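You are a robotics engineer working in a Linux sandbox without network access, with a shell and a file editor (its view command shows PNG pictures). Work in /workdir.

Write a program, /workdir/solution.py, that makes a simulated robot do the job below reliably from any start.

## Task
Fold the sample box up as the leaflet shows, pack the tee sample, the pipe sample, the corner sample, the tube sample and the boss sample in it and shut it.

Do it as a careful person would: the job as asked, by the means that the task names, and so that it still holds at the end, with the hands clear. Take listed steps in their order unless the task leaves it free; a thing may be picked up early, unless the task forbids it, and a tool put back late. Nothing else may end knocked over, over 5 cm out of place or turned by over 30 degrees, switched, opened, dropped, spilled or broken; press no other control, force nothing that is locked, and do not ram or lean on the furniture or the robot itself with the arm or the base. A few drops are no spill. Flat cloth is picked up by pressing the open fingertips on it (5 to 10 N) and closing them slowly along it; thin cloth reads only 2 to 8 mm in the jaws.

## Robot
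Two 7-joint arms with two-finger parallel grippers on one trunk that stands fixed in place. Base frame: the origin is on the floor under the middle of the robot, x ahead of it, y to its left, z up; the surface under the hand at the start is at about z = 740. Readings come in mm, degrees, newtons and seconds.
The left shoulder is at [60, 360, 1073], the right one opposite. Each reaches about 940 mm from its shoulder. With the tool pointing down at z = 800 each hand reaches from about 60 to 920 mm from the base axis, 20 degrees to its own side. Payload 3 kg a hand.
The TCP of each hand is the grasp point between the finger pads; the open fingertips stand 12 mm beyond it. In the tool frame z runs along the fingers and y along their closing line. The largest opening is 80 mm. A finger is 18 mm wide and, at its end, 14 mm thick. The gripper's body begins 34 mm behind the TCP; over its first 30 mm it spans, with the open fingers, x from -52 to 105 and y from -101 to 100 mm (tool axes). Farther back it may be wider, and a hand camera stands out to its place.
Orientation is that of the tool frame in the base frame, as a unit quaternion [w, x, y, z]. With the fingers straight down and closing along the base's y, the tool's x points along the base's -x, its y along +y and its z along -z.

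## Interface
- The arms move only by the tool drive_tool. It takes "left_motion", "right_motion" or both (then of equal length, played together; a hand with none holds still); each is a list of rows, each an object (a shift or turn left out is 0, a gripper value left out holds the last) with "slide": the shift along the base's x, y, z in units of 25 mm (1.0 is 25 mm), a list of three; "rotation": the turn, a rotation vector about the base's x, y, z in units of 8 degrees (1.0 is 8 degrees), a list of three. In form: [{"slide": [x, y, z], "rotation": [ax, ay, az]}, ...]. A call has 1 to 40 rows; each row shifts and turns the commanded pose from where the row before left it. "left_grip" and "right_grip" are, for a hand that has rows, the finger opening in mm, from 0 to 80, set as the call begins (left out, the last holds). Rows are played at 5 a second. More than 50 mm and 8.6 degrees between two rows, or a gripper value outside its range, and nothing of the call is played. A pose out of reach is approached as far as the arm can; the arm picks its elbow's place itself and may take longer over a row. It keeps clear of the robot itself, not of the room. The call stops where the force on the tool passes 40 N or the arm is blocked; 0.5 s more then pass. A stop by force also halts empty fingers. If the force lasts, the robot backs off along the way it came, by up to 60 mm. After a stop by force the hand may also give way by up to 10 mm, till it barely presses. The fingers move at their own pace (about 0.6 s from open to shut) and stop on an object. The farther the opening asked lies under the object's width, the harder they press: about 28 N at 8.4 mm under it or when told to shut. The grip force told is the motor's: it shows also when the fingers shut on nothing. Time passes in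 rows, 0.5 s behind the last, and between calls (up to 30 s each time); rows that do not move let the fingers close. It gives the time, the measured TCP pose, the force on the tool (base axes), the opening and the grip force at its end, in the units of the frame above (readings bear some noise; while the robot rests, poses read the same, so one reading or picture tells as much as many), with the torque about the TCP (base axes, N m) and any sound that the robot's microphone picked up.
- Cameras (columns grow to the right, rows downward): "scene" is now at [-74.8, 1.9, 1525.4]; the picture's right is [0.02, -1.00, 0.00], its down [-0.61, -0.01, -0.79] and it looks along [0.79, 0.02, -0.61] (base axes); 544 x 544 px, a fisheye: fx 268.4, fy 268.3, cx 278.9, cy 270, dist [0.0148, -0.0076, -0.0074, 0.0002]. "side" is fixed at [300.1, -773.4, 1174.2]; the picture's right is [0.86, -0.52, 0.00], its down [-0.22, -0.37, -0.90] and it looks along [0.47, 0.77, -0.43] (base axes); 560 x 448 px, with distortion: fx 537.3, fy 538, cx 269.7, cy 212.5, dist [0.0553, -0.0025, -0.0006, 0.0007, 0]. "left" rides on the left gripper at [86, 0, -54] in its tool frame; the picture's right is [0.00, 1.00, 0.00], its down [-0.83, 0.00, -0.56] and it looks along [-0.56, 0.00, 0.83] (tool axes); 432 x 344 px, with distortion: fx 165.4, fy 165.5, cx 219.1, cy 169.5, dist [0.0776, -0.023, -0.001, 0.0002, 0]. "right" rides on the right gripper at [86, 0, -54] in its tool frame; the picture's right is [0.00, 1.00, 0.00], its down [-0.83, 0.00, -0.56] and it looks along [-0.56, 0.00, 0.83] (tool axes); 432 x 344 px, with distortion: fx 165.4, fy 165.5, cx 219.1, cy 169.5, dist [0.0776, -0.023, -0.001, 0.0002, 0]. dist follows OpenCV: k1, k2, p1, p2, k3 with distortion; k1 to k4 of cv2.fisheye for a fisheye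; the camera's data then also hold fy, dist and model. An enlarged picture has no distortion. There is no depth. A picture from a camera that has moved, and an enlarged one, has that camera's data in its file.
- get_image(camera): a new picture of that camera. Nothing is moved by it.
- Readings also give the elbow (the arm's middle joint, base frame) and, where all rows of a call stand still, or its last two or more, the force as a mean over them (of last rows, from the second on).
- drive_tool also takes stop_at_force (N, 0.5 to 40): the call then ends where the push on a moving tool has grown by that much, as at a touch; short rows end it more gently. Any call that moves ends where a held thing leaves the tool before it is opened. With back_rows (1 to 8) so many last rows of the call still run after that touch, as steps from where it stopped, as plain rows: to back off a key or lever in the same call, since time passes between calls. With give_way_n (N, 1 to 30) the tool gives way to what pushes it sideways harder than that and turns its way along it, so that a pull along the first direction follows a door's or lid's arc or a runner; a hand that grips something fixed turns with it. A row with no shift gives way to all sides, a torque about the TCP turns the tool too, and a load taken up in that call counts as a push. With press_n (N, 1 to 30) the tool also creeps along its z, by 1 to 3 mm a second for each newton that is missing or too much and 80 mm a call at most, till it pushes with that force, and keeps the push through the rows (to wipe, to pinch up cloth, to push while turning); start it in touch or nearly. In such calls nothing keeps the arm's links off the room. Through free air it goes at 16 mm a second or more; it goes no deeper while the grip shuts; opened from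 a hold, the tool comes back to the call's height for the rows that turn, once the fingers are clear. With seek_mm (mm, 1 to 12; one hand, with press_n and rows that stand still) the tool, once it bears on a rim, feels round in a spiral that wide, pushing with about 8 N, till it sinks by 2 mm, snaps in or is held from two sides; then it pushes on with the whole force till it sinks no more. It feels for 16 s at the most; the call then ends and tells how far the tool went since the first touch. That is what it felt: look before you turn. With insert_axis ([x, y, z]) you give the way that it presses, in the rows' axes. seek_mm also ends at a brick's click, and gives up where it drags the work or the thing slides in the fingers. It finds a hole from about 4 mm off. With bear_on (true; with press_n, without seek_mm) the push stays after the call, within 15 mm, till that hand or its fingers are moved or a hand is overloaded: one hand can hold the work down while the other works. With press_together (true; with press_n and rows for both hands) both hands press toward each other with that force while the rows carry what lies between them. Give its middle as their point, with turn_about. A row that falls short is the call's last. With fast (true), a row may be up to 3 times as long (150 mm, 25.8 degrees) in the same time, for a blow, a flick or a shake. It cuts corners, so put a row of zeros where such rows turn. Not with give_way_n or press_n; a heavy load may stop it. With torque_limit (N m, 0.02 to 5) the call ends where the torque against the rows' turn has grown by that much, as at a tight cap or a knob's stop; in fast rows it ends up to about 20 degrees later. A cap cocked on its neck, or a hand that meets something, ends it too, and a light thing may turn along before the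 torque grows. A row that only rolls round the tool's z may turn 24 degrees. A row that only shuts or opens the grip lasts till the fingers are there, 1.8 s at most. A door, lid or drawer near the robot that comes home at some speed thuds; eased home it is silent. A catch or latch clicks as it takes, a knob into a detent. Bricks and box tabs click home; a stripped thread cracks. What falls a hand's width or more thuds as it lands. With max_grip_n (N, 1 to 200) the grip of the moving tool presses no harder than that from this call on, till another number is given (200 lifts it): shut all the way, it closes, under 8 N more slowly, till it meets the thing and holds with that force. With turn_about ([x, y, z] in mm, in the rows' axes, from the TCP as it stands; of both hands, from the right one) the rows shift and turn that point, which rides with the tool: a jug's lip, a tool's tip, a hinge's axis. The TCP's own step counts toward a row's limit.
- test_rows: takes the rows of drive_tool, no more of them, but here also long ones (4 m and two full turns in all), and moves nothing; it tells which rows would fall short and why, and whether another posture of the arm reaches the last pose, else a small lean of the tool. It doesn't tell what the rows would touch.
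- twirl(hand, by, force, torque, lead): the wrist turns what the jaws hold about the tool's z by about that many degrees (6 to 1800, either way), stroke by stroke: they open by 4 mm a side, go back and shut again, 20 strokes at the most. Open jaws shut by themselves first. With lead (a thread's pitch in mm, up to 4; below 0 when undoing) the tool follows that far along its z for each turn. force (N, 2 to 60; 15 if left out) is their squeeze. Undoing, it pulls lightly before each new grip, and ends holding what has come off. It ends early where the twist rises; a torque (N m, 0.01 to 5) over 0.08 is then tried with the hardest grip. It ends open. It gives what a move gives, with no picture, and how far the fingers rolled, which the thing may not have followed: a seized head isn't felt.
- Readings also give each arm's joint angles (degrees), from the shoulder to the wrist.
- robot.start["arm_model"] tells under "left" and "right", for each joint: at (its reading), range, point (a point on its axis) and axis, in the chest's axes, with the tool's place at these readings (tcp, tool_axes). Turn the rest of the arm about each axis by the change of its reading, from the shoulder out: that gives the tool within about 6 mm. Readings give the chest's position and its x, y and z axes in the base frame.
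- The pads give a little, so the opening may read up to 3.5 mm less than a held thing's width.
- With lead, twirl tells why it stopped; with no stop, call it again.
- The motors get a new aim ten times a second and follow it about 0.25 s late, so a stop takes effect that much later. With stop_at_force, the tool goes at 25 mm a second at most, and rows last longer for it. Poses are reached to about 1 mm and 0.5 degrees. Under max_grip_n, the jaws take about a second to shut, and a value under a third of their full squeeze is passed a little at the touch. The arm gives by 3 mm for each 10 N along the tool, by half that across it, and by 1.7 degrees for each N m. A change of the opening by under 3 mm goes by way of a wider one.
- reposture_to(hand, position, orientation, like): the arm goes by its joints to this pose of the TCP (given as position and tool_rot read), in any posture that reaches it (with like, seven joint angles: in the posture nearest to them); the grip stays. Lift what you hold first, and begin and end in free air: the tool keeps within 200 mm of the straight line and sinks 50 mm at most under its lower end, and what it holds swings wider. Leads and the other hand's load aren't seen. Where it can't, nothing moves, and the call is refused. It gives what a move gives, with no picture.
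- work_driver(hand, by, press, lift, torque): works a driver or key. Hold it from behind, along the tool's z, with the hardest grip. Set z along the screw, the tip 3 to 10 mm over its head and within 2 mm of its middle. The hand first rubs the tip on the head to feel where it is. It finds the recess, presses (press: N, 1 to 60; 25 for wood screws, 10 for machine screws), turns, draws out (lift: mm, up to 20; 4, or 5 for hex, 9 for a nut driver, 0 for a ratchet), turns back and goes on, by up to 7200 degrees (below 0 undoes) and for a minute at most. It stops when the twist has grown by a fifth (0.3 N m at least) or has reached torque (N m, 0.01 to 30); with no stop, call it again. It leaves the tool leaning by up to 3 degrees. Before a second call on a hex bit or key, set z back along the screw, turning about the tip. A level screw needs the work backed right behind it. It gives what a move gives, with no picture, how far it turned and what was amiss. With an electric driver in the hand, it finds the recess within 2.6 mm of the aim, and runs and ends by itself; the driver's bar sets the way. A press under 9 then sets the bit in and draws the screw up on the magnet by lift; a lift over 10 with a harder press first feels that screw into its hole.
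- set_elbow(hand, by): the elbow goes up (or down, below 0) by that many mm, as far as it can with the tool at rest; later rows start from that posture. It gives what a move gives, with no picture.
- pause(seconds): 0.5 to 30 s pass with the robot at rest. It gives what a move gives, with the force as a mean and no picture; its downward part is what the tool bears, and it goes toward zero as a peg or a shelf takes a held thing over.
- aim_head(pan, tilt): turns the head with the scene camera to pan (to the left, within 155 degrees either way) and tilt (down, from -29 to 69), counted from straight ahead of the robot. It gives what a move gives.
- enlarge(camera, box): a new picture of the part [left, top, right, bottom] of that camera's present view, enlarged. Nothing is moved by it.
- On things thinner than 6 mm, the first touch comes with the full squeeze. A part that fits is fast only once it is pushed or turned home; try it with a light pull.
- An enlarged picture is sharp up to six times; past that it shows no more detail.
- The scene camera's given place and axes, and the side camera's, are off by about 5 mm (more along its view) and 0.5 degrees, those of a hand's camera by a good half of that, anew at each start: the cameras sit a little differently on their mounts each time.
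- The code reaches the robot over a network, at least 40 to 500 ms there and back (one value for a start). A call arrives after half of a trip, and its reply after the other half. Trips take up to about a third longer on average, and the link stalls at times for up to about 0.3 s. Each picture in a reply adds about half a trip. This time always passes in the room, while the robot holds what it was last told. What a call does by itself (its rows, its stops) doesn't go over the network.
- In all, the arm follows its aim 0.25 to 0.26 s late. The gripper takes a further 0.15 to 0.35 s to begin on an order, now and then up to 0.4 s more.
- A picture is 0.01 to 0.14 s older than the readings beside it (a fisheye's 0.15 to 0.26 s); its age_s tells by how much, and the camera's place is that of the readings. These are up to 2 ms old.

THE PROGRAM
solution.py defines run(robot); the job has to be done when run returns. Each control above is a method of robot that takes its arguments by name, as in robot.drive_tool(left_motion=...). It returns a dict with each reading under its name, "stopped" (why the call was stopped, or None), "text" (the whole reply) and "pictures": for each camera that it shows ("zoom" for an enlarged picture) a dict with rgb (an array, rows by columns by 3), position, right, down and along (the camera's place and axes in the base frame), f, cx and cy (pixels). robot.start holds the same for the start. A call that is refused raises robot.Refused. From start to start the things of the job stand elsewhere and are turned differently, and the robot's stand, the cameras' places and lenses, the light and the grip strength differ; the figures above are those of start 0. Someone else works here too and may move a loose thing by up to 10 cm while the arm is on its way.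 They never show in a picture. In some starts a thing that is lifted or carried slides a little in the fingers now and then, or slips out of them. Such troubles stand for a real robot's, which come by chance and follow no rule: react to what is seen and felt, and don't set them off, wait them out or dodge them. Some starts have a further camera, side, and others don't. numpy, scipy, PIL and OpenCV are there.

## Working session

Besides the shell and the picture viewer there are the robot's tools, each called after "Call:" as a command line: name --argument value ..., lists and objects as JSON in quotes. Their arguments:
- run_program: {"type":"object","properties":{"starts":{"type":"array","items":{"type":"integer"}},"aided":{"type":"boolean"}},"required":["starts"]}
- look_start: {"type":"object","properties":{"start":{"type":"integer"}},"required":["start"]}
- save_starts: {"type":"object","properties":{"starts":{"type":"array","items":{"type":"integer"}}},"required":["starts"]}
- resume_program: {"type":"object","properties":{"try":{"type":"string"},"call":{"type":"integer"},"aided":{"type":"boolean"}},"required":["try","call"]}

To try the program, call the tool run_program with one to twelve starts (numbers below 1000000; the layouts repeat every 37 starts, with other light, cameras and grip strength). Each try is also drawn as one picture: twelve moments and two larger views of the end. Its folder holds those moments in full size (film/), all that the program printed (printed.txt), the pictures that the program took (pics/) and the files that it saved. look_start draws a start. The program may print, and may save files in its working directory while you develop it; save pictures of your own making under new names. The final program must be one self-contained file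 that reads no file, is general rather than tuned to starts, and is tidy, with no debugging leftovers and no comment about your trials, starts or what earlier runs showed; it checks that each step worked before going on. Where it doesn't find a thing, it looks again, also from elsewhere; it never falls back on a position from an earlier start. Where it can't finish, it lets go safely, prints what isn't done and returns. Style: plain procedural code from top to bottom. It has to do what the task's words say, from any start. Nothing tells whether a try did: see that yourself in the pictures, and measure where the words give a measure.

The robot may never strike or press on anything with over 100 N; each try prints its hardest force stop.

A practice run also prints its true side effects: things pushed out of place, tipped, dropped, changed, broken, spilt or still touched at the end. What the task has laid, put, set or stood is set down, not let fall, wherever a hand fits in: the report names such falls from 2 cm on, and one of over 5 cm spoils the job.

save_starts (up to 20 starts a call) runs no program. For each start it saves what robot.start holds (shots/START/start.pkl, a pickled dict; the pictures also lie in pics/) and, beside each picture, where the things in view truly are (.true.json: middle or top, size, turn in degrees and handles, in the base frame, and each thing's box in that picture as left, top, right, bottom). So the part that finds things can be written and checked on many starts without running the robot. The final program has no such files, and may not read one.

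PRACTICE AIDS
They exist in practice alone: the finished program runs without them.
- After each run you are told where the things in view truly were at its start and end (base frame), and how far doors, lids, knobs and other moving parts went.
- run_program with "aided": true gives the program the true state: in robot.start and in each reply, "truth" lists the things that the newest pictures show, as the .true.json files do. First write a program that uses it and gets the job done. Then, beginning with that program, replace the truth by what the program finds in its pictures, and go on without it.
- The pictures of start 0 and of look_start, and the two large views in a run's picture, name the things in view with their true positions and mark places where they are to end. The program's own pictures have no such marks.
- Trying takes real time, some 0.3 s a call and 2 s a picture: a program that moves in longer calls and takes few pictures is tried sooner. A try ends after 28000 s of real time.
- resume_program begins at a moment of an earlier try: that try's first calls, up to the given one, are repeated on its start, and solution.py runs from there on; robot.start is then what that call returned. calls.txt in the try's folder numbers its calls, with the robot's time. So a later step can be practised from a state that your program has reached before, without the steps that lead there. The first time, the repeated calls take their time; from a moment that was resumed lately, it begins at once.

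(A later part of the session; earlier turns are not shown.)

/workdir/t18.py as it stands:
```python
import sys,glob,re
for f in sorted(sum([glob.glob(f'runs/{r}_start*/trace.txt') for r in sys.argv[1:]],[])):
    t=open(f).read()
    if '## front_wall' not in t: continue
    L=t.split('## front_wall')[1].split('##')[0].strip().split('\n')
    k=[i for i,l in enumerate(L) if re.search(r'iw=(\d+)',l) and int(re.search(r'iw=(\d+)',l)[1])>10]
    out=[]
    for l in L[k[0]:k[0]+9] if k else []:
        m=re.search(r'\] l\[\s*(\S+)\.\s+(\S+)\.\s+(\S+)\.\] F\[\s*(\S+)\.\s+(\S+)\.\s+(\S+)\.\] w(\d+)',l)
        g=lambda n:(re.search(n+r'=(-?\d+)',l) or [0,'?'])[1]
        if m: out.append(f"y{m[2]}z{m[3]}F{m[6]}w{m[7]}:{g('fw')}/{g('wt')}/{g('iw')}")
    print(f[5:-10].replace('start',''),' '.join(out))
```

Call:
run_program --starts '[14,15,16,18,19,20,21,22,23,24]' --aided true

```text
start 14: the program ran to its end; ended at 1108 s after 501 calls; force stops 0; side effects: none; picture: runs/062_start14/film.png
truly, at the start (base frame, mm): sample box middle [587.0, -118.0, 741.0], turned -162.0 degrees; tee sample middle [718.0, 178.0, 755.0], turned -36.0 degrees; sample box inside top [588.0, -120.0, 743.0], turned -162.0 degrees; pipe sample middle [811.0, 135.0, 755.0], turned 124.0 degrees; corner sample middle [529.0, 205.0, 755.0], turned 63.0 degrees; tube sample middle [751.0, 275.0, 755.0], turned -120.0 degrees; boss sample middle [593.0, 268.0, 754.0], turned 174.0 degrees; sample box back wall middle [621.0, -220.0, 741.0], turned to -0.0 degrees (shut 90.0, open 0.0); sample box left side middle [699.0, -81.0, 741.0], turned to 0.0 degrees (shut 90.0, open 0.0); sample box front wall middle [554.0, -16.0, 741.0], turned to -0.0 degrees (shut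 90.0, open 0.0); sample box right side middle [476.0, -155.0, 741.0], turned to 0.0 degrees (shut 90.0, open 0.0); sample box left back ear middle [732.0, -183.0, 741.0], turned to 0.0 degrees (shut 90.0, open 0.0); sample box right back ear middle [510.0, -256.0, 741.0], turned to 0.0 degrees (shut 90.0, open 0.0); sample box wall top middle [545.0, 11.0, 741.0], turned to -0.0 degrees (shut 90.0, open 0.0); sample box left front ear middle [665.0, 21.0, 741.0], turned to -0.0 degrees (shut 90.0, open 0.0); sample box right front ear middle [443.0, -53.0, 741.0], turned to -0.0 degrees (shut 90.0, open 0.0)
truly, at the end (base frame, mm): sample box middle [554.0, 19.0, 741.0], turned -179.0 degrees
truly, parts that move: sample box back wall turns from 90 (shut) to 0 (open) degrees: -0 at the start, -1.4 to 90.5 on the way, 87.5 at the end; sample box left side turns from 90 (shut) to 0 (open) degrees: 0 at the start, 0 to 143 on the way, 90.2 at the end; sample box front wall turns from 90 (shut) to 0 (open) degrees: -0 at the start, -0 to 90.7 on the way, 89.5 at the end; sample box right side turns from 90 (shut) to 0 (open) degrees: 0 at the start, 0 to 141.5 on the way, 89.2 at the end; sample box left back ear turns from 90 (shut) to 0 (open) degrees: 0 at the start, -18.8 to 155.1 on the way, 89.5 at the end; sample box right back ear turns from 90 (shut) to 0 (open) degrees: 0 at the start, -14.4 to 155.3 on the way, 89.6 at the end; sample box wall top turns from 90 (shut) to 0 (open) degrees: -0 at the start, -0.2 to 97.6 on the way, 80.9 at the end; sample box left front ear turns from 90 (shut) to 0 (open) degrees: -0 at the start, -18.8 to 154.5 on the way, 89.6 at the end

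start 15: the program ran to its end; ended at 1250 s after 544 calls; force stops 0; side effects: none; picture: runs/062_start15/film.png
truly, at the start (base frame, mm): sample box middle [663.0, -192.0, 741.0], turned 141.0 degrees; tee sample middle [595.0, 211.0, 755.0], turned -94.0 degrees; sample box inside top [661.0, -193.0, 743.0], turned 141.0 degrees; pipe sample middle [513.0, 77.0, 755.0], turned -84.0 degrees; corner sample middle [669.0, 79.0, 755.0], turned -74.0 degrees; tube sample middle [685.0, 195.0, 755.0], turned -173.0 degrees; boss sample middle [826.0, 100.0, 754.0], turned 95.0 degrees; sample box right back ear middle [504.0, -200.0, 741.0], turned to 0.0 degrees (shut 90.0, open 0.0); sample box right lid wing middle [446.0, -289.0, 741.0], turned to 0.0 degrees (shut 90.0, open 0.0); sample box back wall middle [595.0, -275.0, 741.0], turned to -0.0 degrees (shut 90.0, open 0.0); sample box lid middle [530.0, -354.0, 741.0], turned to 0.0 degrees (shut 90.0, open 0.0); sample box right side middle [572.0, -118.0, 741.0], turned to 0.0 degrees (shut 90.0, open 0.0); sample box lid flap middle [469.0, -429.0, 741.0], turned to 0.0 degrees (shut 90.0, open 0.0); sample box left back ear middle [686.0, -348.0, 741.0], turned to 0.0 degrees (shut 90.0, open 0.0); sample box left lid wing middle [611.0, -424.0, 741.0], turned to 0.0 degrees (shut 90.0, open 0.0); sample box right front ear middle [640.0, -34.0, 741.0], turned to -0.0 degrees (shut 90.0, open 0.0)
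truly, at the end (base frame, mm): sample box middle [551.0, 19.0, 741.0], turned -180.0 degrees
truly, parts that move: sample box right back ear turns from 90 (shut) to 0 (open) degrees: 0 at the start, -20.4 to 154.6 on the way, 89.7 at the end; sample box right lid wing turns from 90 (shut) to 0 (open) degrees: 0 at the start, 0 to 158.7 on the way, 91.6 at the end; sample box back wall turns from 90 (shut) to 0 (open) degrees: -0 at the start, -0.7 to 90.5 on the way, 87.6 at the end; sample box lid turns from 90 (shut) to 0 (open) degrees: 0 at the start, -0.9 to 93.1 on the way, 93.1 at the end; sample box right side turns from 90 (shut) to 0 (open) degrees: 0 at the start, 0 to 143.6 on the way, 89.4 at the end; sample box lid flap turns from 90 (shut) to 0 (open) degrees: 0 at the start, 0 to 99.4 on the way, 86.6 at the end; sample box left back ear turns from 90 (shut) to 0 (open) degrees: 0 at the start, -17.5 to 155 on the way, 89.5 at the end; sample box left lid wing turns from 90 (shut) to 0 (open) degrees: 0 at the start, 0 to 166.7 on the way, 89.5 at the end

start 16: the program ran to its end; ended at 1059 s after 505 calls; force stops 1, the hardest at 40 N; side effects: none; picture: runs/062_start16/film.png
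truly, at the start (base frame, mm): sample box middle [683.0, -81.0, 741.0], turned 179.0 degrees; tee sample middle [677.0, 309.0, 755.0], turned 104.0 degrees; sample box inside top [683.0, -83.0, 743.0], turned 179.0 degrees; pipe sample middle [850.0, 211.0, 755.0], turned -125.0 degrees; corner sample middle [562.0, 132.0, 755.0], turned -42.0 degrees; tube sample middle [729.0, 175.0, 755.0], turned -31.0 degrees; boss sample middle [792.0, 286.0, 754.0], turned 61.0 degrees; sample box right back ear middle [564.0, -186.0, 741.0], turned to 0.0 degrees (shut 90.0, open 0.0); sample box right side middle [566.0, -79.0, 741.0], turned to 0.0 degrees (shut 90.0, open 0.0); sample box right lid wing middle [573.0, -292.0, 741.0], turned to 0.0 degrees (shut 90.0, open 0.0); sample box back wall middle [681.0, -188.0, 741.0], turned to -0.0 degrees (shut 90.0, open 0.0); sample box lid middle [680.0, -290.0, 741.0], turned to 0.0 degrees (shut 90.0, open 0.0); sample box right front ear middle [568.0, 28.0, 741.0], turned to -0.0 degrees (shut 90.0, open 0.0); sample box front wall middle [685.0, 26.0, 741.0], turned to -0.0 degrees (shut 90.0, open 0.0); sample box left back ear middle [798.0, -190.0, 741.0], turned to 0.0 degrees (shut 90.0, open 0.0); sample box lid flap middle [678.0, -388.0, 741.0], turned to 0.0 degrees (shut 90.0, open 0.0)
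truly, at the end (base frame, mm): sample box middle [555.0, 17.0, 741.0], turned -179.0 degrees
truly, parts that move: sample box right back ear turns from 90 (shut) to 0 (open) degrees: 0 at the start, -16.4 to 155.6 on the way, 89.4 at the end; sample box right side turns from 90 (shut) to 0 (open) degrees: 0 at the start, 0 to 142.1 on the way, 89.2 at the end; sample box right lid wing turns from 90 (shut) to 0 (open) degrees: 0 at the start, 0 to 158 on the way, 91.5 at the end; sample box back wall turns from 90 (shut) to 0 (open) degrees: -0 at the start, -0.1 to 90.5 on the way, 87.5 at the end; sample box lid turns from 90 (shut) to 0 (open) degrees: 0 at the start, -0.9 to 92.2 on the way, 92.2 at the end; sample box right front ear turns from 90 (shut) to 0 (open) degrees: -0 at the start, -16.4 to 154.6 on the way, 89.6 at the end; sample box front wall turns from 90 (shut) to 0 (open) degrees: -0 at the start, -1.1 to 91 on the way, 89.5 at the end; sample box left back ear turns from 90 (shut) to 0 (open) degrees: 0 at the start, -17.1 to 154.3 on the way, 89.5 at the end

start 18: the program ran to its end; ended at 1225 s after 562 calls; force stops 1, the hardest at 40 N; side effects: none; picture: runs/062_start18/film.png
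truly, at the start (base frame, mm): sample box middle [605.0, -190.0, 741.0], turned -176.0 degrees; tee sample middle [737.0, 184.0, 755.0], turned -167.0 degrees; sample box inside top [605.0, -191.0, 743.0], turned -176.0 degrees; pipe sample middle [447.0, 175.0, 755.0], turned 78.0 degrees; corner sample middle [764.0, 31.0, 755.0], turned 83.0 degrees; tube sample middle [559.0, 180.0, 755.0], turned 51.0 degrees; boss sample middle [663.0, 248.0, 754.0], turned -128.0 degrees; sample box right side middle [488.0, -197.0, 741.0], turned to 0.0 degrees (shut 90.0, open 0.0); sample box right back ear middle [495.0, -304.0, 741.0], turned to 0.0 degrees (shut 90.0, open 0.0); sample box back wall middle [612.0, -297.0, 741.0], turned to -0.0 degrees (shut 90.0, open 0.0); sample box right front ear middle [481.0, -90.0, 741.0], turned to -0.0 degrees (shut 90.0, open 0.0); sample box front wall middle [598.0, -82.0, 741.0], turned to -0.0 degrees (shut 90.0, open 0.0); sample box right lid wing middle [512.0, -409.0, 741.0], turned to 0.0 degrees (shut 90.0, open 0.0); sample box wall top middle [596.0, -54.0, 741.0], turned to -0.0 degrees (shut 90.0, open 0.0); sample box lid middle [619.0, -398.0, 741.0], turned to 0.0 degrees (shut 90.0, open 0.0); sample box left side middle [722.0, -182.0, 741.0], turned to 0.0 degrees (shut 90.0, open 0.0)
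truly, at the end (base frame, mm): sample box middle [502.0, 18.0, 741.0], turned -179.0 degrees
truly, parts that move: sample box right side turns from 90 (shut) to 0 (open) degrees: 0 at the start, 0 to 142.1 on the way, 89.3 at the end; sample box right back ear turns from 90 (shut) to 0 (open) degrees: 0 at the start, -16.3 to 155.3 on the way, 89.6 at the end; sample box back wall turns from 90 (shut) to 0 (open) degrees: -0 at the start, -0.3 to 90.5 on the way, 87.5 at the end; sample box right front ear turns from 90 (shut) to 0 (open) degrees: -0 at the start, -16.4 to 155.2 on the way, 89.6 at the end; sample box front wall turns from 90 (shut) to 0 (open) degrees: -0 at the start, -1.8 to 90.9 on the way, 89.5 at the end; sample box right lid wing turns from 90 (shut) to 0 (open) degrees: 0 at the start, 0 to 156.5 on the way, 90 at the end; sample box wall top turns from 90 (shut) to 0 (open) degrees: -0 at the start, -0.1 to 97.4 on the way, 81.2 at the end; sample box lid turns from 90 (shut) to 0 (open) degrees: 0 at the start, -0.9 to 92.4 on the way, 92.4 at the end

start 19: the program ran to its end; ended at 1219 s after 524 calls; force stops 0; side effects: none; picture: runs/062_start19/film.png
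truly, at the start (base frame, mm): sample box middle [682.0, -243.0, 741.0], turned -174.0 degrees; tee sample middle [603.0, -13.0, 755.0], turned 98.0 degrees; sample box inside top [682.0, -245.0, 743.0], turned -174.0 degrees; pipe sample middle [512.0, 22.0, 755.0], turned -78.0 degrees; corner sample middle [730.0, 76.0, 755.0], turned -74.0 degrees; tube sample middle [575.0, 93.0, 755.0], turned 11.0 degrees; boss sample middle [760.0, 2.0, 754.0], turned -92.0 degrees; sample box right back ear middle [576.0, -361.0, 741.0], turned to 0.0 degrees (shut 90.0, open 0.0); sample box right side middle [565.0, -255.0, 741.0], turned to 0.0 degrees (shut 90.0, open 0.0); sample box right lid wing middle [596.0, -465.0, 741.0], turned to 0.0 degrees (shut 90.0, open 0.0); sample box back wall middle [692.0, -350.0, 741.0], turned to -0.0 degrees (shut 90.0, open 0.0); sample box right front ear middle [555.0, -148.0, 741.0], turned to -0.0 degrees (shut 90.0, open 0.0); sample box lid middle [702.0, -452.0, 741.0], turned to 0.0 degrees (shut 90.0, open 0.0); sample box front wall middle [672.0, -137.0, 741.0], turned to -0.0 degrees (shut 90.0, open 0.0); sample box inner wall middle [666.0, -80.0, 741.0], turned to -0.0 degrees (shut 90.0, open 0.0); sample box wall top middle [669.0, -108.0, 741.0], turned to -0.0 degrees (shut 90.0, open 0.0)
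truly, at the end (base frame, mm): sample box middle [554.0, 21.0, 741.0], turned -179.0 degrees
truly, parts that move: sample box right back ear turns from 90 (shut) to 0 (open) degrees: 0 at the start, -14.5 to 154.8 on the way, 89.6 at the end; sample box right side turns from 90 (shut) to 0 (open) degrees: 0 at the start, 0 to 141.6 on the way, 89.3 at the end; sample box right lid wing turns from 90 (shut) to 0 (open) degrees: 0 at the start, 0 to 160.7 on the way, 93.1 at the end; sample box back wall turns from 90 (shut) to 0 (open) degrees: -0 at the start, -0.4 to 90.5 on the way, 87.5 at the end; sample box right front ear turns from 90 (shut) to 0 (open) degrees: -0 at the start, -14.5 to 154.2 on the way, 89.6 at the end; sample box lid turns from 90 (shut) to 0 (open) degrees: 0 at the start, -1 to 92.5 on the way, 92.5 at the end; sample box front wall turns from 90 (shut) to 0 (open) degrees: -0 at the start, -0.6 to 90.8 on the way, 89.5 at the end; sample box inner wall turns from 90 (shut) to 0 (open) degrees: -0 at the start, -0 to 108.7 on the way, 97.6 at the end

start 20: the program ran to its end; ended at 1043 s after 505 calls; force stops 0; side effects: none; picture: runs/062_start20/film.png
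truly, at the start (base frame, mm): sample box middle [580.0, -202.0, 741.0], turned 153.0 degrees; tee sample middle [737.0, -18.0, 755.0], turned 22.0 degrees; sample box inside top [579.0, -203.0, 743.0], turned 153.0 degrees; pipe sample middle [576.0, 127.0, 755.0], turned 105.0 degrees; corner sample middle [482.0, 172.0, 755.0], turned 61.0 degrees; tube sample middle [768.0, 178.0, 755.0], turned -17.0 degrees; boss sample middle [455.0, 17.0, 754.0], turned -137.0 degrees; sample box back wall middle [531.0, -297.0, 741.0], turned to -0.0 degrees (shut 90.0, open 0.0); sample box left back ear middle [636.0, -349.0, 741.0], turned to 0.0 degrees (shut 90.0, open 0.0); sample box lid middle [486.0, -388.0, 741.0], turned to 0.0 degrees (shut 90.0, open 0.0); sample box left side middle [684.0, -254.0, 741.0], turned to 0.0 degrees (shut 90.0, open 0.0); sample box left lid wing middle [579.0, -439.0, 741.0], turned to 0.0 degrees (shut 90.0, open 0.0); sample box right back ear middle [427.0, -244.0, 741.0], turned to 0.0 degrees (shut 90.0, open 0.0); sample box right side middle [475.0, -149.0, 741.0], turned to 0.0 degrees (shut 90.0, open 0.0); sample box right lid wing middle [389.0, -343.0, 741.0], turned to 0.0 degrees (shut 90.0, open 0.0); sample box front wall middle [628.0, -106.0, 741.0], turned to -0.0 degrees (shut 90.0, open 0.0)
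truly, at the end (base frame, mm): sample box middle [503.0, 20.0, 741.0], turned -179.0 degrees
truly, parts that move: sample box back wall turns from 90 (shut) to 0 (open) degrees: -0 at the start, -2.2 to 90.5 on the way, 87.5 at the end; sample box left back ear turns from 90 (shut) to 0 (open) degrees: 0 at the start, -20.4 to 155.4 on the way, 89.5 at the end; sample box lid turns from 90 (shut) to 0 (open) degrees: 0 at the start, -1.1 to 92.8 on the way, 92.8 at the end; sample box left side turns from 90 (shut) to 0 (open) degrees: 0 at the start, 0 to 143.6 on the way, 90.2 at the end; sample box left lid wing turns from 90 (shut) to 0 (open) degrees: 0 at the start, 0 to 165.5 on the way, 90 at the end; sample box right back ear turns from 90 (shut) to 0 (open) degrees: 0 at the start, -19 to 154.9 on the way, 89.4 at the end; sample box right side turns from 90 (shut) to 0 (open) degrees: 0 at the start, 0 to 142.9 on the way, 89.3 at the end; sample box right lid wing turns from 90 (shut) to 0 (open) degrees: 0 at the start, 0 to 157.5 on the way, 91.2 at the end

start 21: the program ran to its end; ended at 1405 s after 576 calls; force stops 3, the hardest at 40 N; side effects: none; picture: runs/062_start21/film.png
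truly, at the start (base frame, mm): sample box middle [646.0, -227.0, 741.0], turned 168.0 degrees; tee sample middle [794.0, 65.0, 755.0], turned 122.0 degrees; sample box inside top [646.0, -229.0, 743.0], turned 168.0 degrees; pipe sample middle [499.0, 87.0, 755.0], turned -149.0 degrees; corner sample middle [716.0, 203.0, 755.0], turned 94.0 degrees; tube sample middle [694.0, 47.0, 755.0], turned -105.0 degrees; boss sample middle [469.0, 158.0, 754.0], turned -179.0 degrees; sample box right back ear middle [509.0, -307.0, 741.0], turned to 0.0 degrees (shut 90.0, open 0.0); sample box right side middle [531.0, -203.0, 741.0], turned to 0.0 degrees (shut 90.0, open 0.0); sample box back wall middle [624.0, -332.0, 741.0], turned to -0.0 degrees (shut 90.0, open 0.0); sample box right lid wing middle [498.0, -413.0, 741.0], turned to 0.0 degrees (shut 90.0, open 0.0); sample box right front ear middle [554.0, -98.0, 741.0], turned to -0.0 degrees (shut 90.0, open 0.0); sample box lid middle [603.0, -432.0, 741.0], turned to 0.0 degrees (shut 90.0, open 0.0); sample box inner wall middle [680.0, -66.0, 741.0], turned to -0.0 degrees (shut 90.0, open 0.0); sample box front wall middle [668.0, -122.0, 741.0], turned to -0.0 degrees (shut 90.0, open 0.0); sample box left back ear middle [738.0, -356.0, 741.0], turned to 0.0 degrees (shut 90.0, open 0.0)
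truly, at the end (base frame, mm): sample box middle [503.0, 20.0, 741.0], turned -179.0 degrees
truly, parts that move: sample box right back ear turns from 90 (shut) to 0 (open) degrees: 0 at the start, -22.5 to 155.4 on the way, 89.5 at the end; sample box right side turns from 90 (shut) to 0 (open) degrees: 0 at the start, 0 to 144.3 on the way, 89.2 at the end; sample box back wall turns from 90 (shut) to 0 (open) degrees: -0 at the start, -1.6 to 90.5 on the way, 87.5 at the end; sample box right lid wing turns from 90 (shut) to 0 (open) degrees: 0 at the start, 0 to 159.1 on the way, 91.8 at the end; sample box right front ear turns from 90 (shut) to 0 (open) degrees: -0 at the start, -22.5 to 155.1 on the way, 89.6 at the end; sample box lid turns from 90 (shut) to 0 (open) degrees: 0 at the start, -1 to 91.6 on the way, 91.6 at the end; sample box inner wall turns from 90 (shut) to 0 (open) degrees: -0 at the start, -0 to 107.7 on the way, 96.9 at the end; sample box front wall turns from 90 (shut) to 0 (open) degrees: -0 at the start, -0.1 to 90.7 on the way, 89.5 at the end

start 22: the program ran to its end; ended at 1158 s after 565 calls; force stops 1, the hardest at 40 N; side effects: none; picture: runs/062_start22/film.png
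truly, at the start (base frame, mm): sample box middle [687.0, -266.0, 741.0], turned 155.0 degrees; tee sample middle [645.0, 32.0, 755.0], turned 86.0 degrees; sample box inside top [686.0, -268.0, 743.0], turned 155.0 degrees; pipe sample middle [745.0, 98.0, 755.0], turned 160.0 degrees; corner sample middle [749.0, -17.0, 755.0], turned 95.0 degrees; tube sample middle [528.0, -20.0, 755.0], turned 83.0 degrees; boss sample middle [828.0, 70.0, 754.0], turned 107.0 degrees; sample box right back ear middle [535.0, -313.0, 741.0], turned to 0.0 degrees (shut 90.0, open 0.0); sample box back wall middle [641.0, -363.0, 741.0], turned to -0.0 degrees (shut 90.0, open 0.0); sample box right side middle [581.0, -216.0, 741.0], turned to 0.0 degrees (shut 90.0, open 0.0); sample box right lid wing middle [500.0, -413.0, 741.0], turned to 0.0 degrees (shut 90.0, open 0.0); sample box lid middle [597.0, -456.0, 741.0], turned to 0.0 degrees (shut 90.0, open 0.0); sample box left back ear middle [747.0, -413.0, 741.0], turned to 0.0 degrees (shut 90.0, open 0.0); sample box left lid wing middle [692.0, -504.0, 741.0], turned to 0.0 degrees (shut 90.0, open 0.0); sample box left side middle [793.0, -316.0, 741.0], turned to 0.0 degrees (shut 90.0, open 0.0); sample box lid flap middle [556.0, -544.0, 741.0], turned to 0.0 degrees (shut 90.0, open 0.0)
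truly, at the end (base frame, mm): sample box middle [551.0, 18.0, 741.0], turned -180.0 degrees
truly, parts that move: sample box right back ear turns from 90 (shut) to 0 (open) degrees: 0 at the start, -21.8 to 154.9 on the way, 89.6 at the end; sample box back wall turns from 90 (shut) to 0 (open) degrees: -0 at the start, -0.9 to 90.5 on the way, 87.5 at the end; sample box right side turns from 90 (shut) to 0 (open) degrees: 0 at the start, 0 to 144.1 on the way, 89.3 at the end; sample box right lid wing turns from 90 (shut) to 0 (open) degrees: 0 at the start, 0 to 159.6 on the way, 91.6 at the end; sample box lid turns from 90 (shut) to 0 (open) degrees: 0 at the start, -0.8 to 92.6 on the way, 92.6 at the end; sample box left back ear turns from 90 (shut) to 0 (open) degrees: 0 at the start, -16.8 to 154.7 on the way, 89.5 at the end; sample box left lid wing turns from 90 (shut) to 0 (open) degrees: 0 at the start, 0 to 163.2 on the way, 89.8 at the end; sample box left side turns from 90 (shut) to 0 (open) degrees: 0 at the start, 0 to 142.3 on the way, 90.3 at the end

start 23: the program ran to its end; ended at 1265 s after 561 calls; force stops 2, the hardest at 40 N; side effects: none; picture: runs/062_start23/film.png
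truly, at the start (base frame, mm): sample box middle [644.0, -185.0, 741.0], turned -166.0 degrees; tee sample middle [628.0, 46.0, 755.0], turned -54.0 degrees; sample box inside top [644.0, -187.0, 743.0], turned -166.0 degrees; pipe sample middle [621.0, 174.0, 755.0], turned 135.0 degrees; corner sample middle [715.0, 83.0, 755.0], turned -90.0 degrees; tube sample middle [483.0, 176.0, 755.0], turned -57.0 degrees; boss sample middle [518.0, 51.0, 754.0], turned 2.0 degrees; sample box back wall middle [669.0, -289.0, 741.0], turned to -0.0 degrees (shut 90.0, open 0.0); sample box right back ear middle [556.0, -316.0, 741.0], turned to 0.0 degrees (shut 90.0, open 0.0); sample box right side middle [530.0, -213.0, 741.0], turned to 0.0 degrees (shut 90.0, open 0.0); sample box left back ear middle [783.0, -261.0, 741.0], turned to 0.0 degrees (shut 90.0, open 0.0); sample box left side middle [758.0, -157.0, 741.0], turned to 0.0 degrees (shut 90.0, open 0.0); sample box lid middle [694.0, -388.0, 741.0], turned to 0.0 degrees (shut 90.0, open 0.0); sample box front wall middle [618.0, -81.0, 741.0], turned to -0.0 degrees (shut 90.0, open 0.0); sample box right lid wing middle [591.0, -417.0, 741.0], turned to 0.0 degrees (shut 90.0, open 0.0); leaflet middle [928.0, -224.0, 873.0], turned -74.0 degrees
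truly, at the end (base frame, mm): sample box middle [503.0, 23.0, 741.0], turned -180.0 degrees
truly, parts that move: sample box back wall turns from 90 (shut) to 0 (open) degrees: -0 at the start, -0.2 to 90.5 on the way, 87.5 at the end; sample box right back ear turns from 90 (shut) to 0 (open) degrees: 0 at the start, -12.9 to 155.4 on the way, 89.6 at the end; sample box right side turns from 90 (shut) to 0 (open) degrees: 0 at the start, 0 to 140.8 on the way, 89.3 at the end; sample box left back ear turns from 90 (shut) to 0 (open) degrees: 0 at the start, -21.3 to 154.9 on the way, 89.5 at the end; sample box left side turns from 90 (shut) to 0 (open) degrees: 0 at the start, 0 to 143.9 on the way, 89.9 at the end; sample box lid turns from 90 (shut) to 0 (open) degrees: 0 at the start, -1 to 93 on the way, 93 at the end; sample box front wall turns from 90 (shut) to 0 (open) degrees: -0 at the start, -1.6 to 90.8 on the way, 89.5 at the end; sample box right lid wing turns from 90 (shut) to 0 (open) degrees: 0 at the start, 0 to 156.8 on the way, 90.1 at the end

start 24: the program ran to its end; ended at 1443 s after 589 calls; force stops 5, the hardest at 40 N; side effects: none; picture: runs/062_start24/film.png
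truly, at the start (base frame, mm): sample box middle [630.0, -190.0, 741.0], turned -147.0 degrees; tee sample middle [619.0, 171.0, 755.0], turned -29.0 degrees; sample box inside top [631.0, -191.0, 743.0], turned -147.0 degrees; pipe sample middle [501.0, 83.0, 755.0], turned -132.0 degrees; corner sample middle [841.0, 168.0, 755.0], turned -85.0 degrees; tube sample middle [710.0, 77.0, 755.0], turned 8.0 degrees; boss sample middle [658.0, 259.0, 754.0], turned -31.0 degrees; sample box right side middle [531.0, -253.0, 741.0], turned to 0.0 degrees (shut 90.0, open 0.0); sample box right back ear middle [589.0, -343.0, 741.0], turned to 0.0 degrees (shut 90.0, open 0.0); sample box right front ear middle [473.0, -162.0, 741.0], turned to -0.0 degrees (shut 90.0, open 0.0); sample box back wall middle [688.0, -280.0, 741.0], turned to -0.0 degrees (shut 90.0, open 0.0); sample box front wall middle [572.0, -99.0, 741.0], turned to -0.0 degrees (shut 90.0, open 0.0); sample box wall top middle [556.0, -75.0, 741.0], turned to -0.0 degrees (shut 90.0, open 0.0); sample box inner wall middle [541.0, -51.0, 741.0], turned to -0.0 degrees (shut 90.0, open 0.0); sample box left side middle [729.0, -127.0, 741.0], turned to 0.0 degrees (shut 90.0, open 0.0); sample box right lid wing middle [655.0, -426.0, 741.0], turned to 0.0 degrees (shut 90.0, open 0.0)
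truly, at the end (base frame, mm): sample box middle [553.0, 22.0, 741.0], turned -179.0 degrees
truly, parts that move: sample box right side turns from 90 (shut) to 0 (open) degrees: 0 at the start, 0 to 140.3 on the way, 89.3 at the end; sample box right back ear turns from 90 (shut) to 0 (open) degrees: 0 at the start, -11.8 to 155.1 on the way, 89.7 at the end; sample box right front ear turns from 90 (shut) to 0 (open) degrees: -0 at the start, -11.9 to 154.4 on the way, 89.6 at the end; sample box back wall turns from 90 (shut) to 0 (open) degrees: -0 at the start, -0.2 to 90.5 on the way, 87.6 at the end; sample box front wall turns from 90 (shut) to 0 (open) degrees: -0 at the start, -1.8 to 91.1 on the way, 89.5 at the end; sample box wall top turns from 90 (shut) to 0 (open) degrees: -0 at the start, -0 to 96.4 on the way, 80.9 at the end; sample box inner wall turns from 90 (shut) to 0 (open) degrees: -0 at the start, -0 to 109.5 on the way, 98.2 at the end; sample box left side turns from 90 (shut) to 0 (open) degrees: 0 at the start, 0 to 143.1 on the way, 90.3 at the end
```

```bash
cd /workdir && python3 b2.py 062; python3 t18.py 062 | cut -c1-150
```

```text
14 ns82 fs83 f54 fw98 nw93 |room: <making room: the left jaws read 0.2 mm> |lid: shut True b=87 l=91 <The box is folded, packed and shut.> <t=1107>
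15 ns83 fs83 f54 fw98 nw93 |room: <[91] row 9 (left): the held thing left the tool> <RETRY> |lid: shut True b=87 l=90 <The box is folded, packed and shut.> <t=1248>
16 ns82 fs82 f55 fw98 nw92 |second side up: <[127] row 4 (right): 40 N> |lid: shut True b=86 l=91 <The box is folded, packed and shut.> <t=1058>
18 ns82 fs83 f54 fw97 nw91 |first side up: <[103] row 3 (right): 40 N> |samples: <[339] row 10 (left): the held thing left the tool> <RETRY> <[361] row 13 (left): the held thing left the tool> <RETRY> |lid: shut True b=89 l=90 <The box is folded, packed and shut.> <t=1223>
19 ns82 fs82 f57 fw96 nw94 |lid: shut True b=89 l=90 <The box is folded, packed and shut.> <t=1216>
20 ns82 fs83 f55 fw97 nw92 |lid: shut True b=89 l=90 <The box is folded, packed and shut.> <t=1042>
21 ns70 fs82 f55 fw96 nw93 |first side up: <[103] row 13 (right): 40 N> <RETRY> <[131] row 14 (right): 40 N> <RETRY> <[157] row 12 (right): 40 N> <RETRY> |lid: shut True b=87 l=91 <The box is folded, packed and shut.> <t=1403>
22 ns70 fs82 f54 fw96 nw93 |first side up: <[111] row 13 (right): 40 N> <RETRY> |samples: <packing the samples: the left jaws read 0.2 mm> |lid: shut True b=86 l=91 <The box is folded, packed and shut.> <t=1157>
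23 ns82 fs83 f54 fw98 nw91 |flap: <[412] row 4 (right): 40 N> <[418] row 2 (left): the arm was blocked (hand on something outside)> <RETRY> <[436] row 3 (right): 40 N> <RETRY> |lid: shut True b=88 l=90 <The box is folded, packed and shut.> <t=1263>
24 ns81 fs83 f53 fw98 nw94 |samples: <[373] row 11 (left): the held thing left the tool> <RETRY> |flap: <[434] row 4 (right): 40 N> <[440] row 6 (right): 40 N> <RETRY> <[453] row 5 (right): 40 N> <[459] row 3 (left): 40 N> <creasing the flap: the left finds nothing to hold down> |far wing: <[499] row 4 (right): 40 N> |lid: shut True b=88 l=90 <The box is folded, packed and shut.> <t=1440>
062_14 y85z62F3w52:91/64/13 y76z19F3w53:90/98/48 y78z23F-1w16:89/78/91 y78z16F2w31:88/82/78 y79z22F-4w9:90/71/109 y78z10F12w10:90/82/98 y79z15F-1w24:9
062_15 y85z61F4w52:91/65/12 y76z19F4w53:90/98/49 y77z24F-2w9:90/72/108 y78z9F13w9:90/81/99 y78z15F1w24:90/81/98 y77z100F0w24:90/81/98
062_16 y84z61F4w51:91/67/13 y76z18F2w52:88/96/50 y78z22F-2w9:90/71/109 y78z9F12w9:90/81/99 y77z15F-1w23:90/81/98 y77z99F1w23:90/81/98
062_18 y86z61F4w52:91/66/13 y76z17F2w52:90/97/48 y79z21F-3w9:90/72/109 y78z9F13w10:90/82/99 y79z14F0w24:90/82/97 y79z98F-1w24:90/82/97
062_19 y85z61F4w51:91/67/13 y76z18F2w52:90/98/49 y79z22F-2w9:90/71/109 y78z11F14w10:90/83/98 y78z16F0w23:90/82/97 y78z100F0w23:90/82/97
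062_20 y84z61F3w51:91/66/13 y75z18F2w52:88/96/49 y78z23F-2w9:90/70/110 y77z10F13w9:90/81/99 y77z16F1w24:90/81/98 y77z98F-0w24:90/81/98
062_21 y83z61F3w51:91/68/12 y76z18F3w52:90/98/48 y79z22F1w9:90/72/108 y78z9F15w9:90/83/98 y78z15F0w24:90/83/96 y77z99F-1w24:90/83/96
062_22 y86z61F3w51:91/68/13 y77z18F3w53:91/98/44 y78z23F-0w19:89/86/78 y78z17F3w33:88/89/65 y79z22F-1w16:89/77/93 y78z16F1w30:88/80/77 y79z22F-1w12:89
062_23 y86z62F4w52:91/64/13 y77z19F3w53:90/97/48 y79z23F-1w9:90/71/109 y78z10F12w10:90/82/98 y79z16F-0w23:90/82/98 y78z101F-1w23:90/82/98
062_24 y85z62F3w52:91/65/13 y77z16F2w53:88/96/51 y79z22F-3w9:90/71/110 y78z9F12w9:90/82/99 y77z15F1w24:90/82/97 y78z99F-0w24:90/82/97
```

```bash
cd /workdir; ls; ls runs | tail -5; wc -l src/*
```

```text
__pycache__
b2.py
brief.sh
dev
ed.py
last.sh
layouts.pkl
mk.sh
mk2.sh
mock.py
old
pics
runs
sheet.py
shots
solution.py
src
start0
t1.py
t10.py
t11.py
t12.py
t13.py
t14.py
t15.py
t16.py
t17.py
t18.py
t19.py
t2.py
t3.py
t4.py
t5.py
t7.py
t8.py
t9.py
062_start20
062_start21
062_start22
062_start23
062_start24
  101 src/10_model.py
  165 src/20_vision.py
   55 src/30_samples.py
  176 src/40_motion.py
   76 src/50_look.py
  355 src/60_fold.py
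  154 src/70_pack.py
   76 src/90_main.py
 1158 total
```

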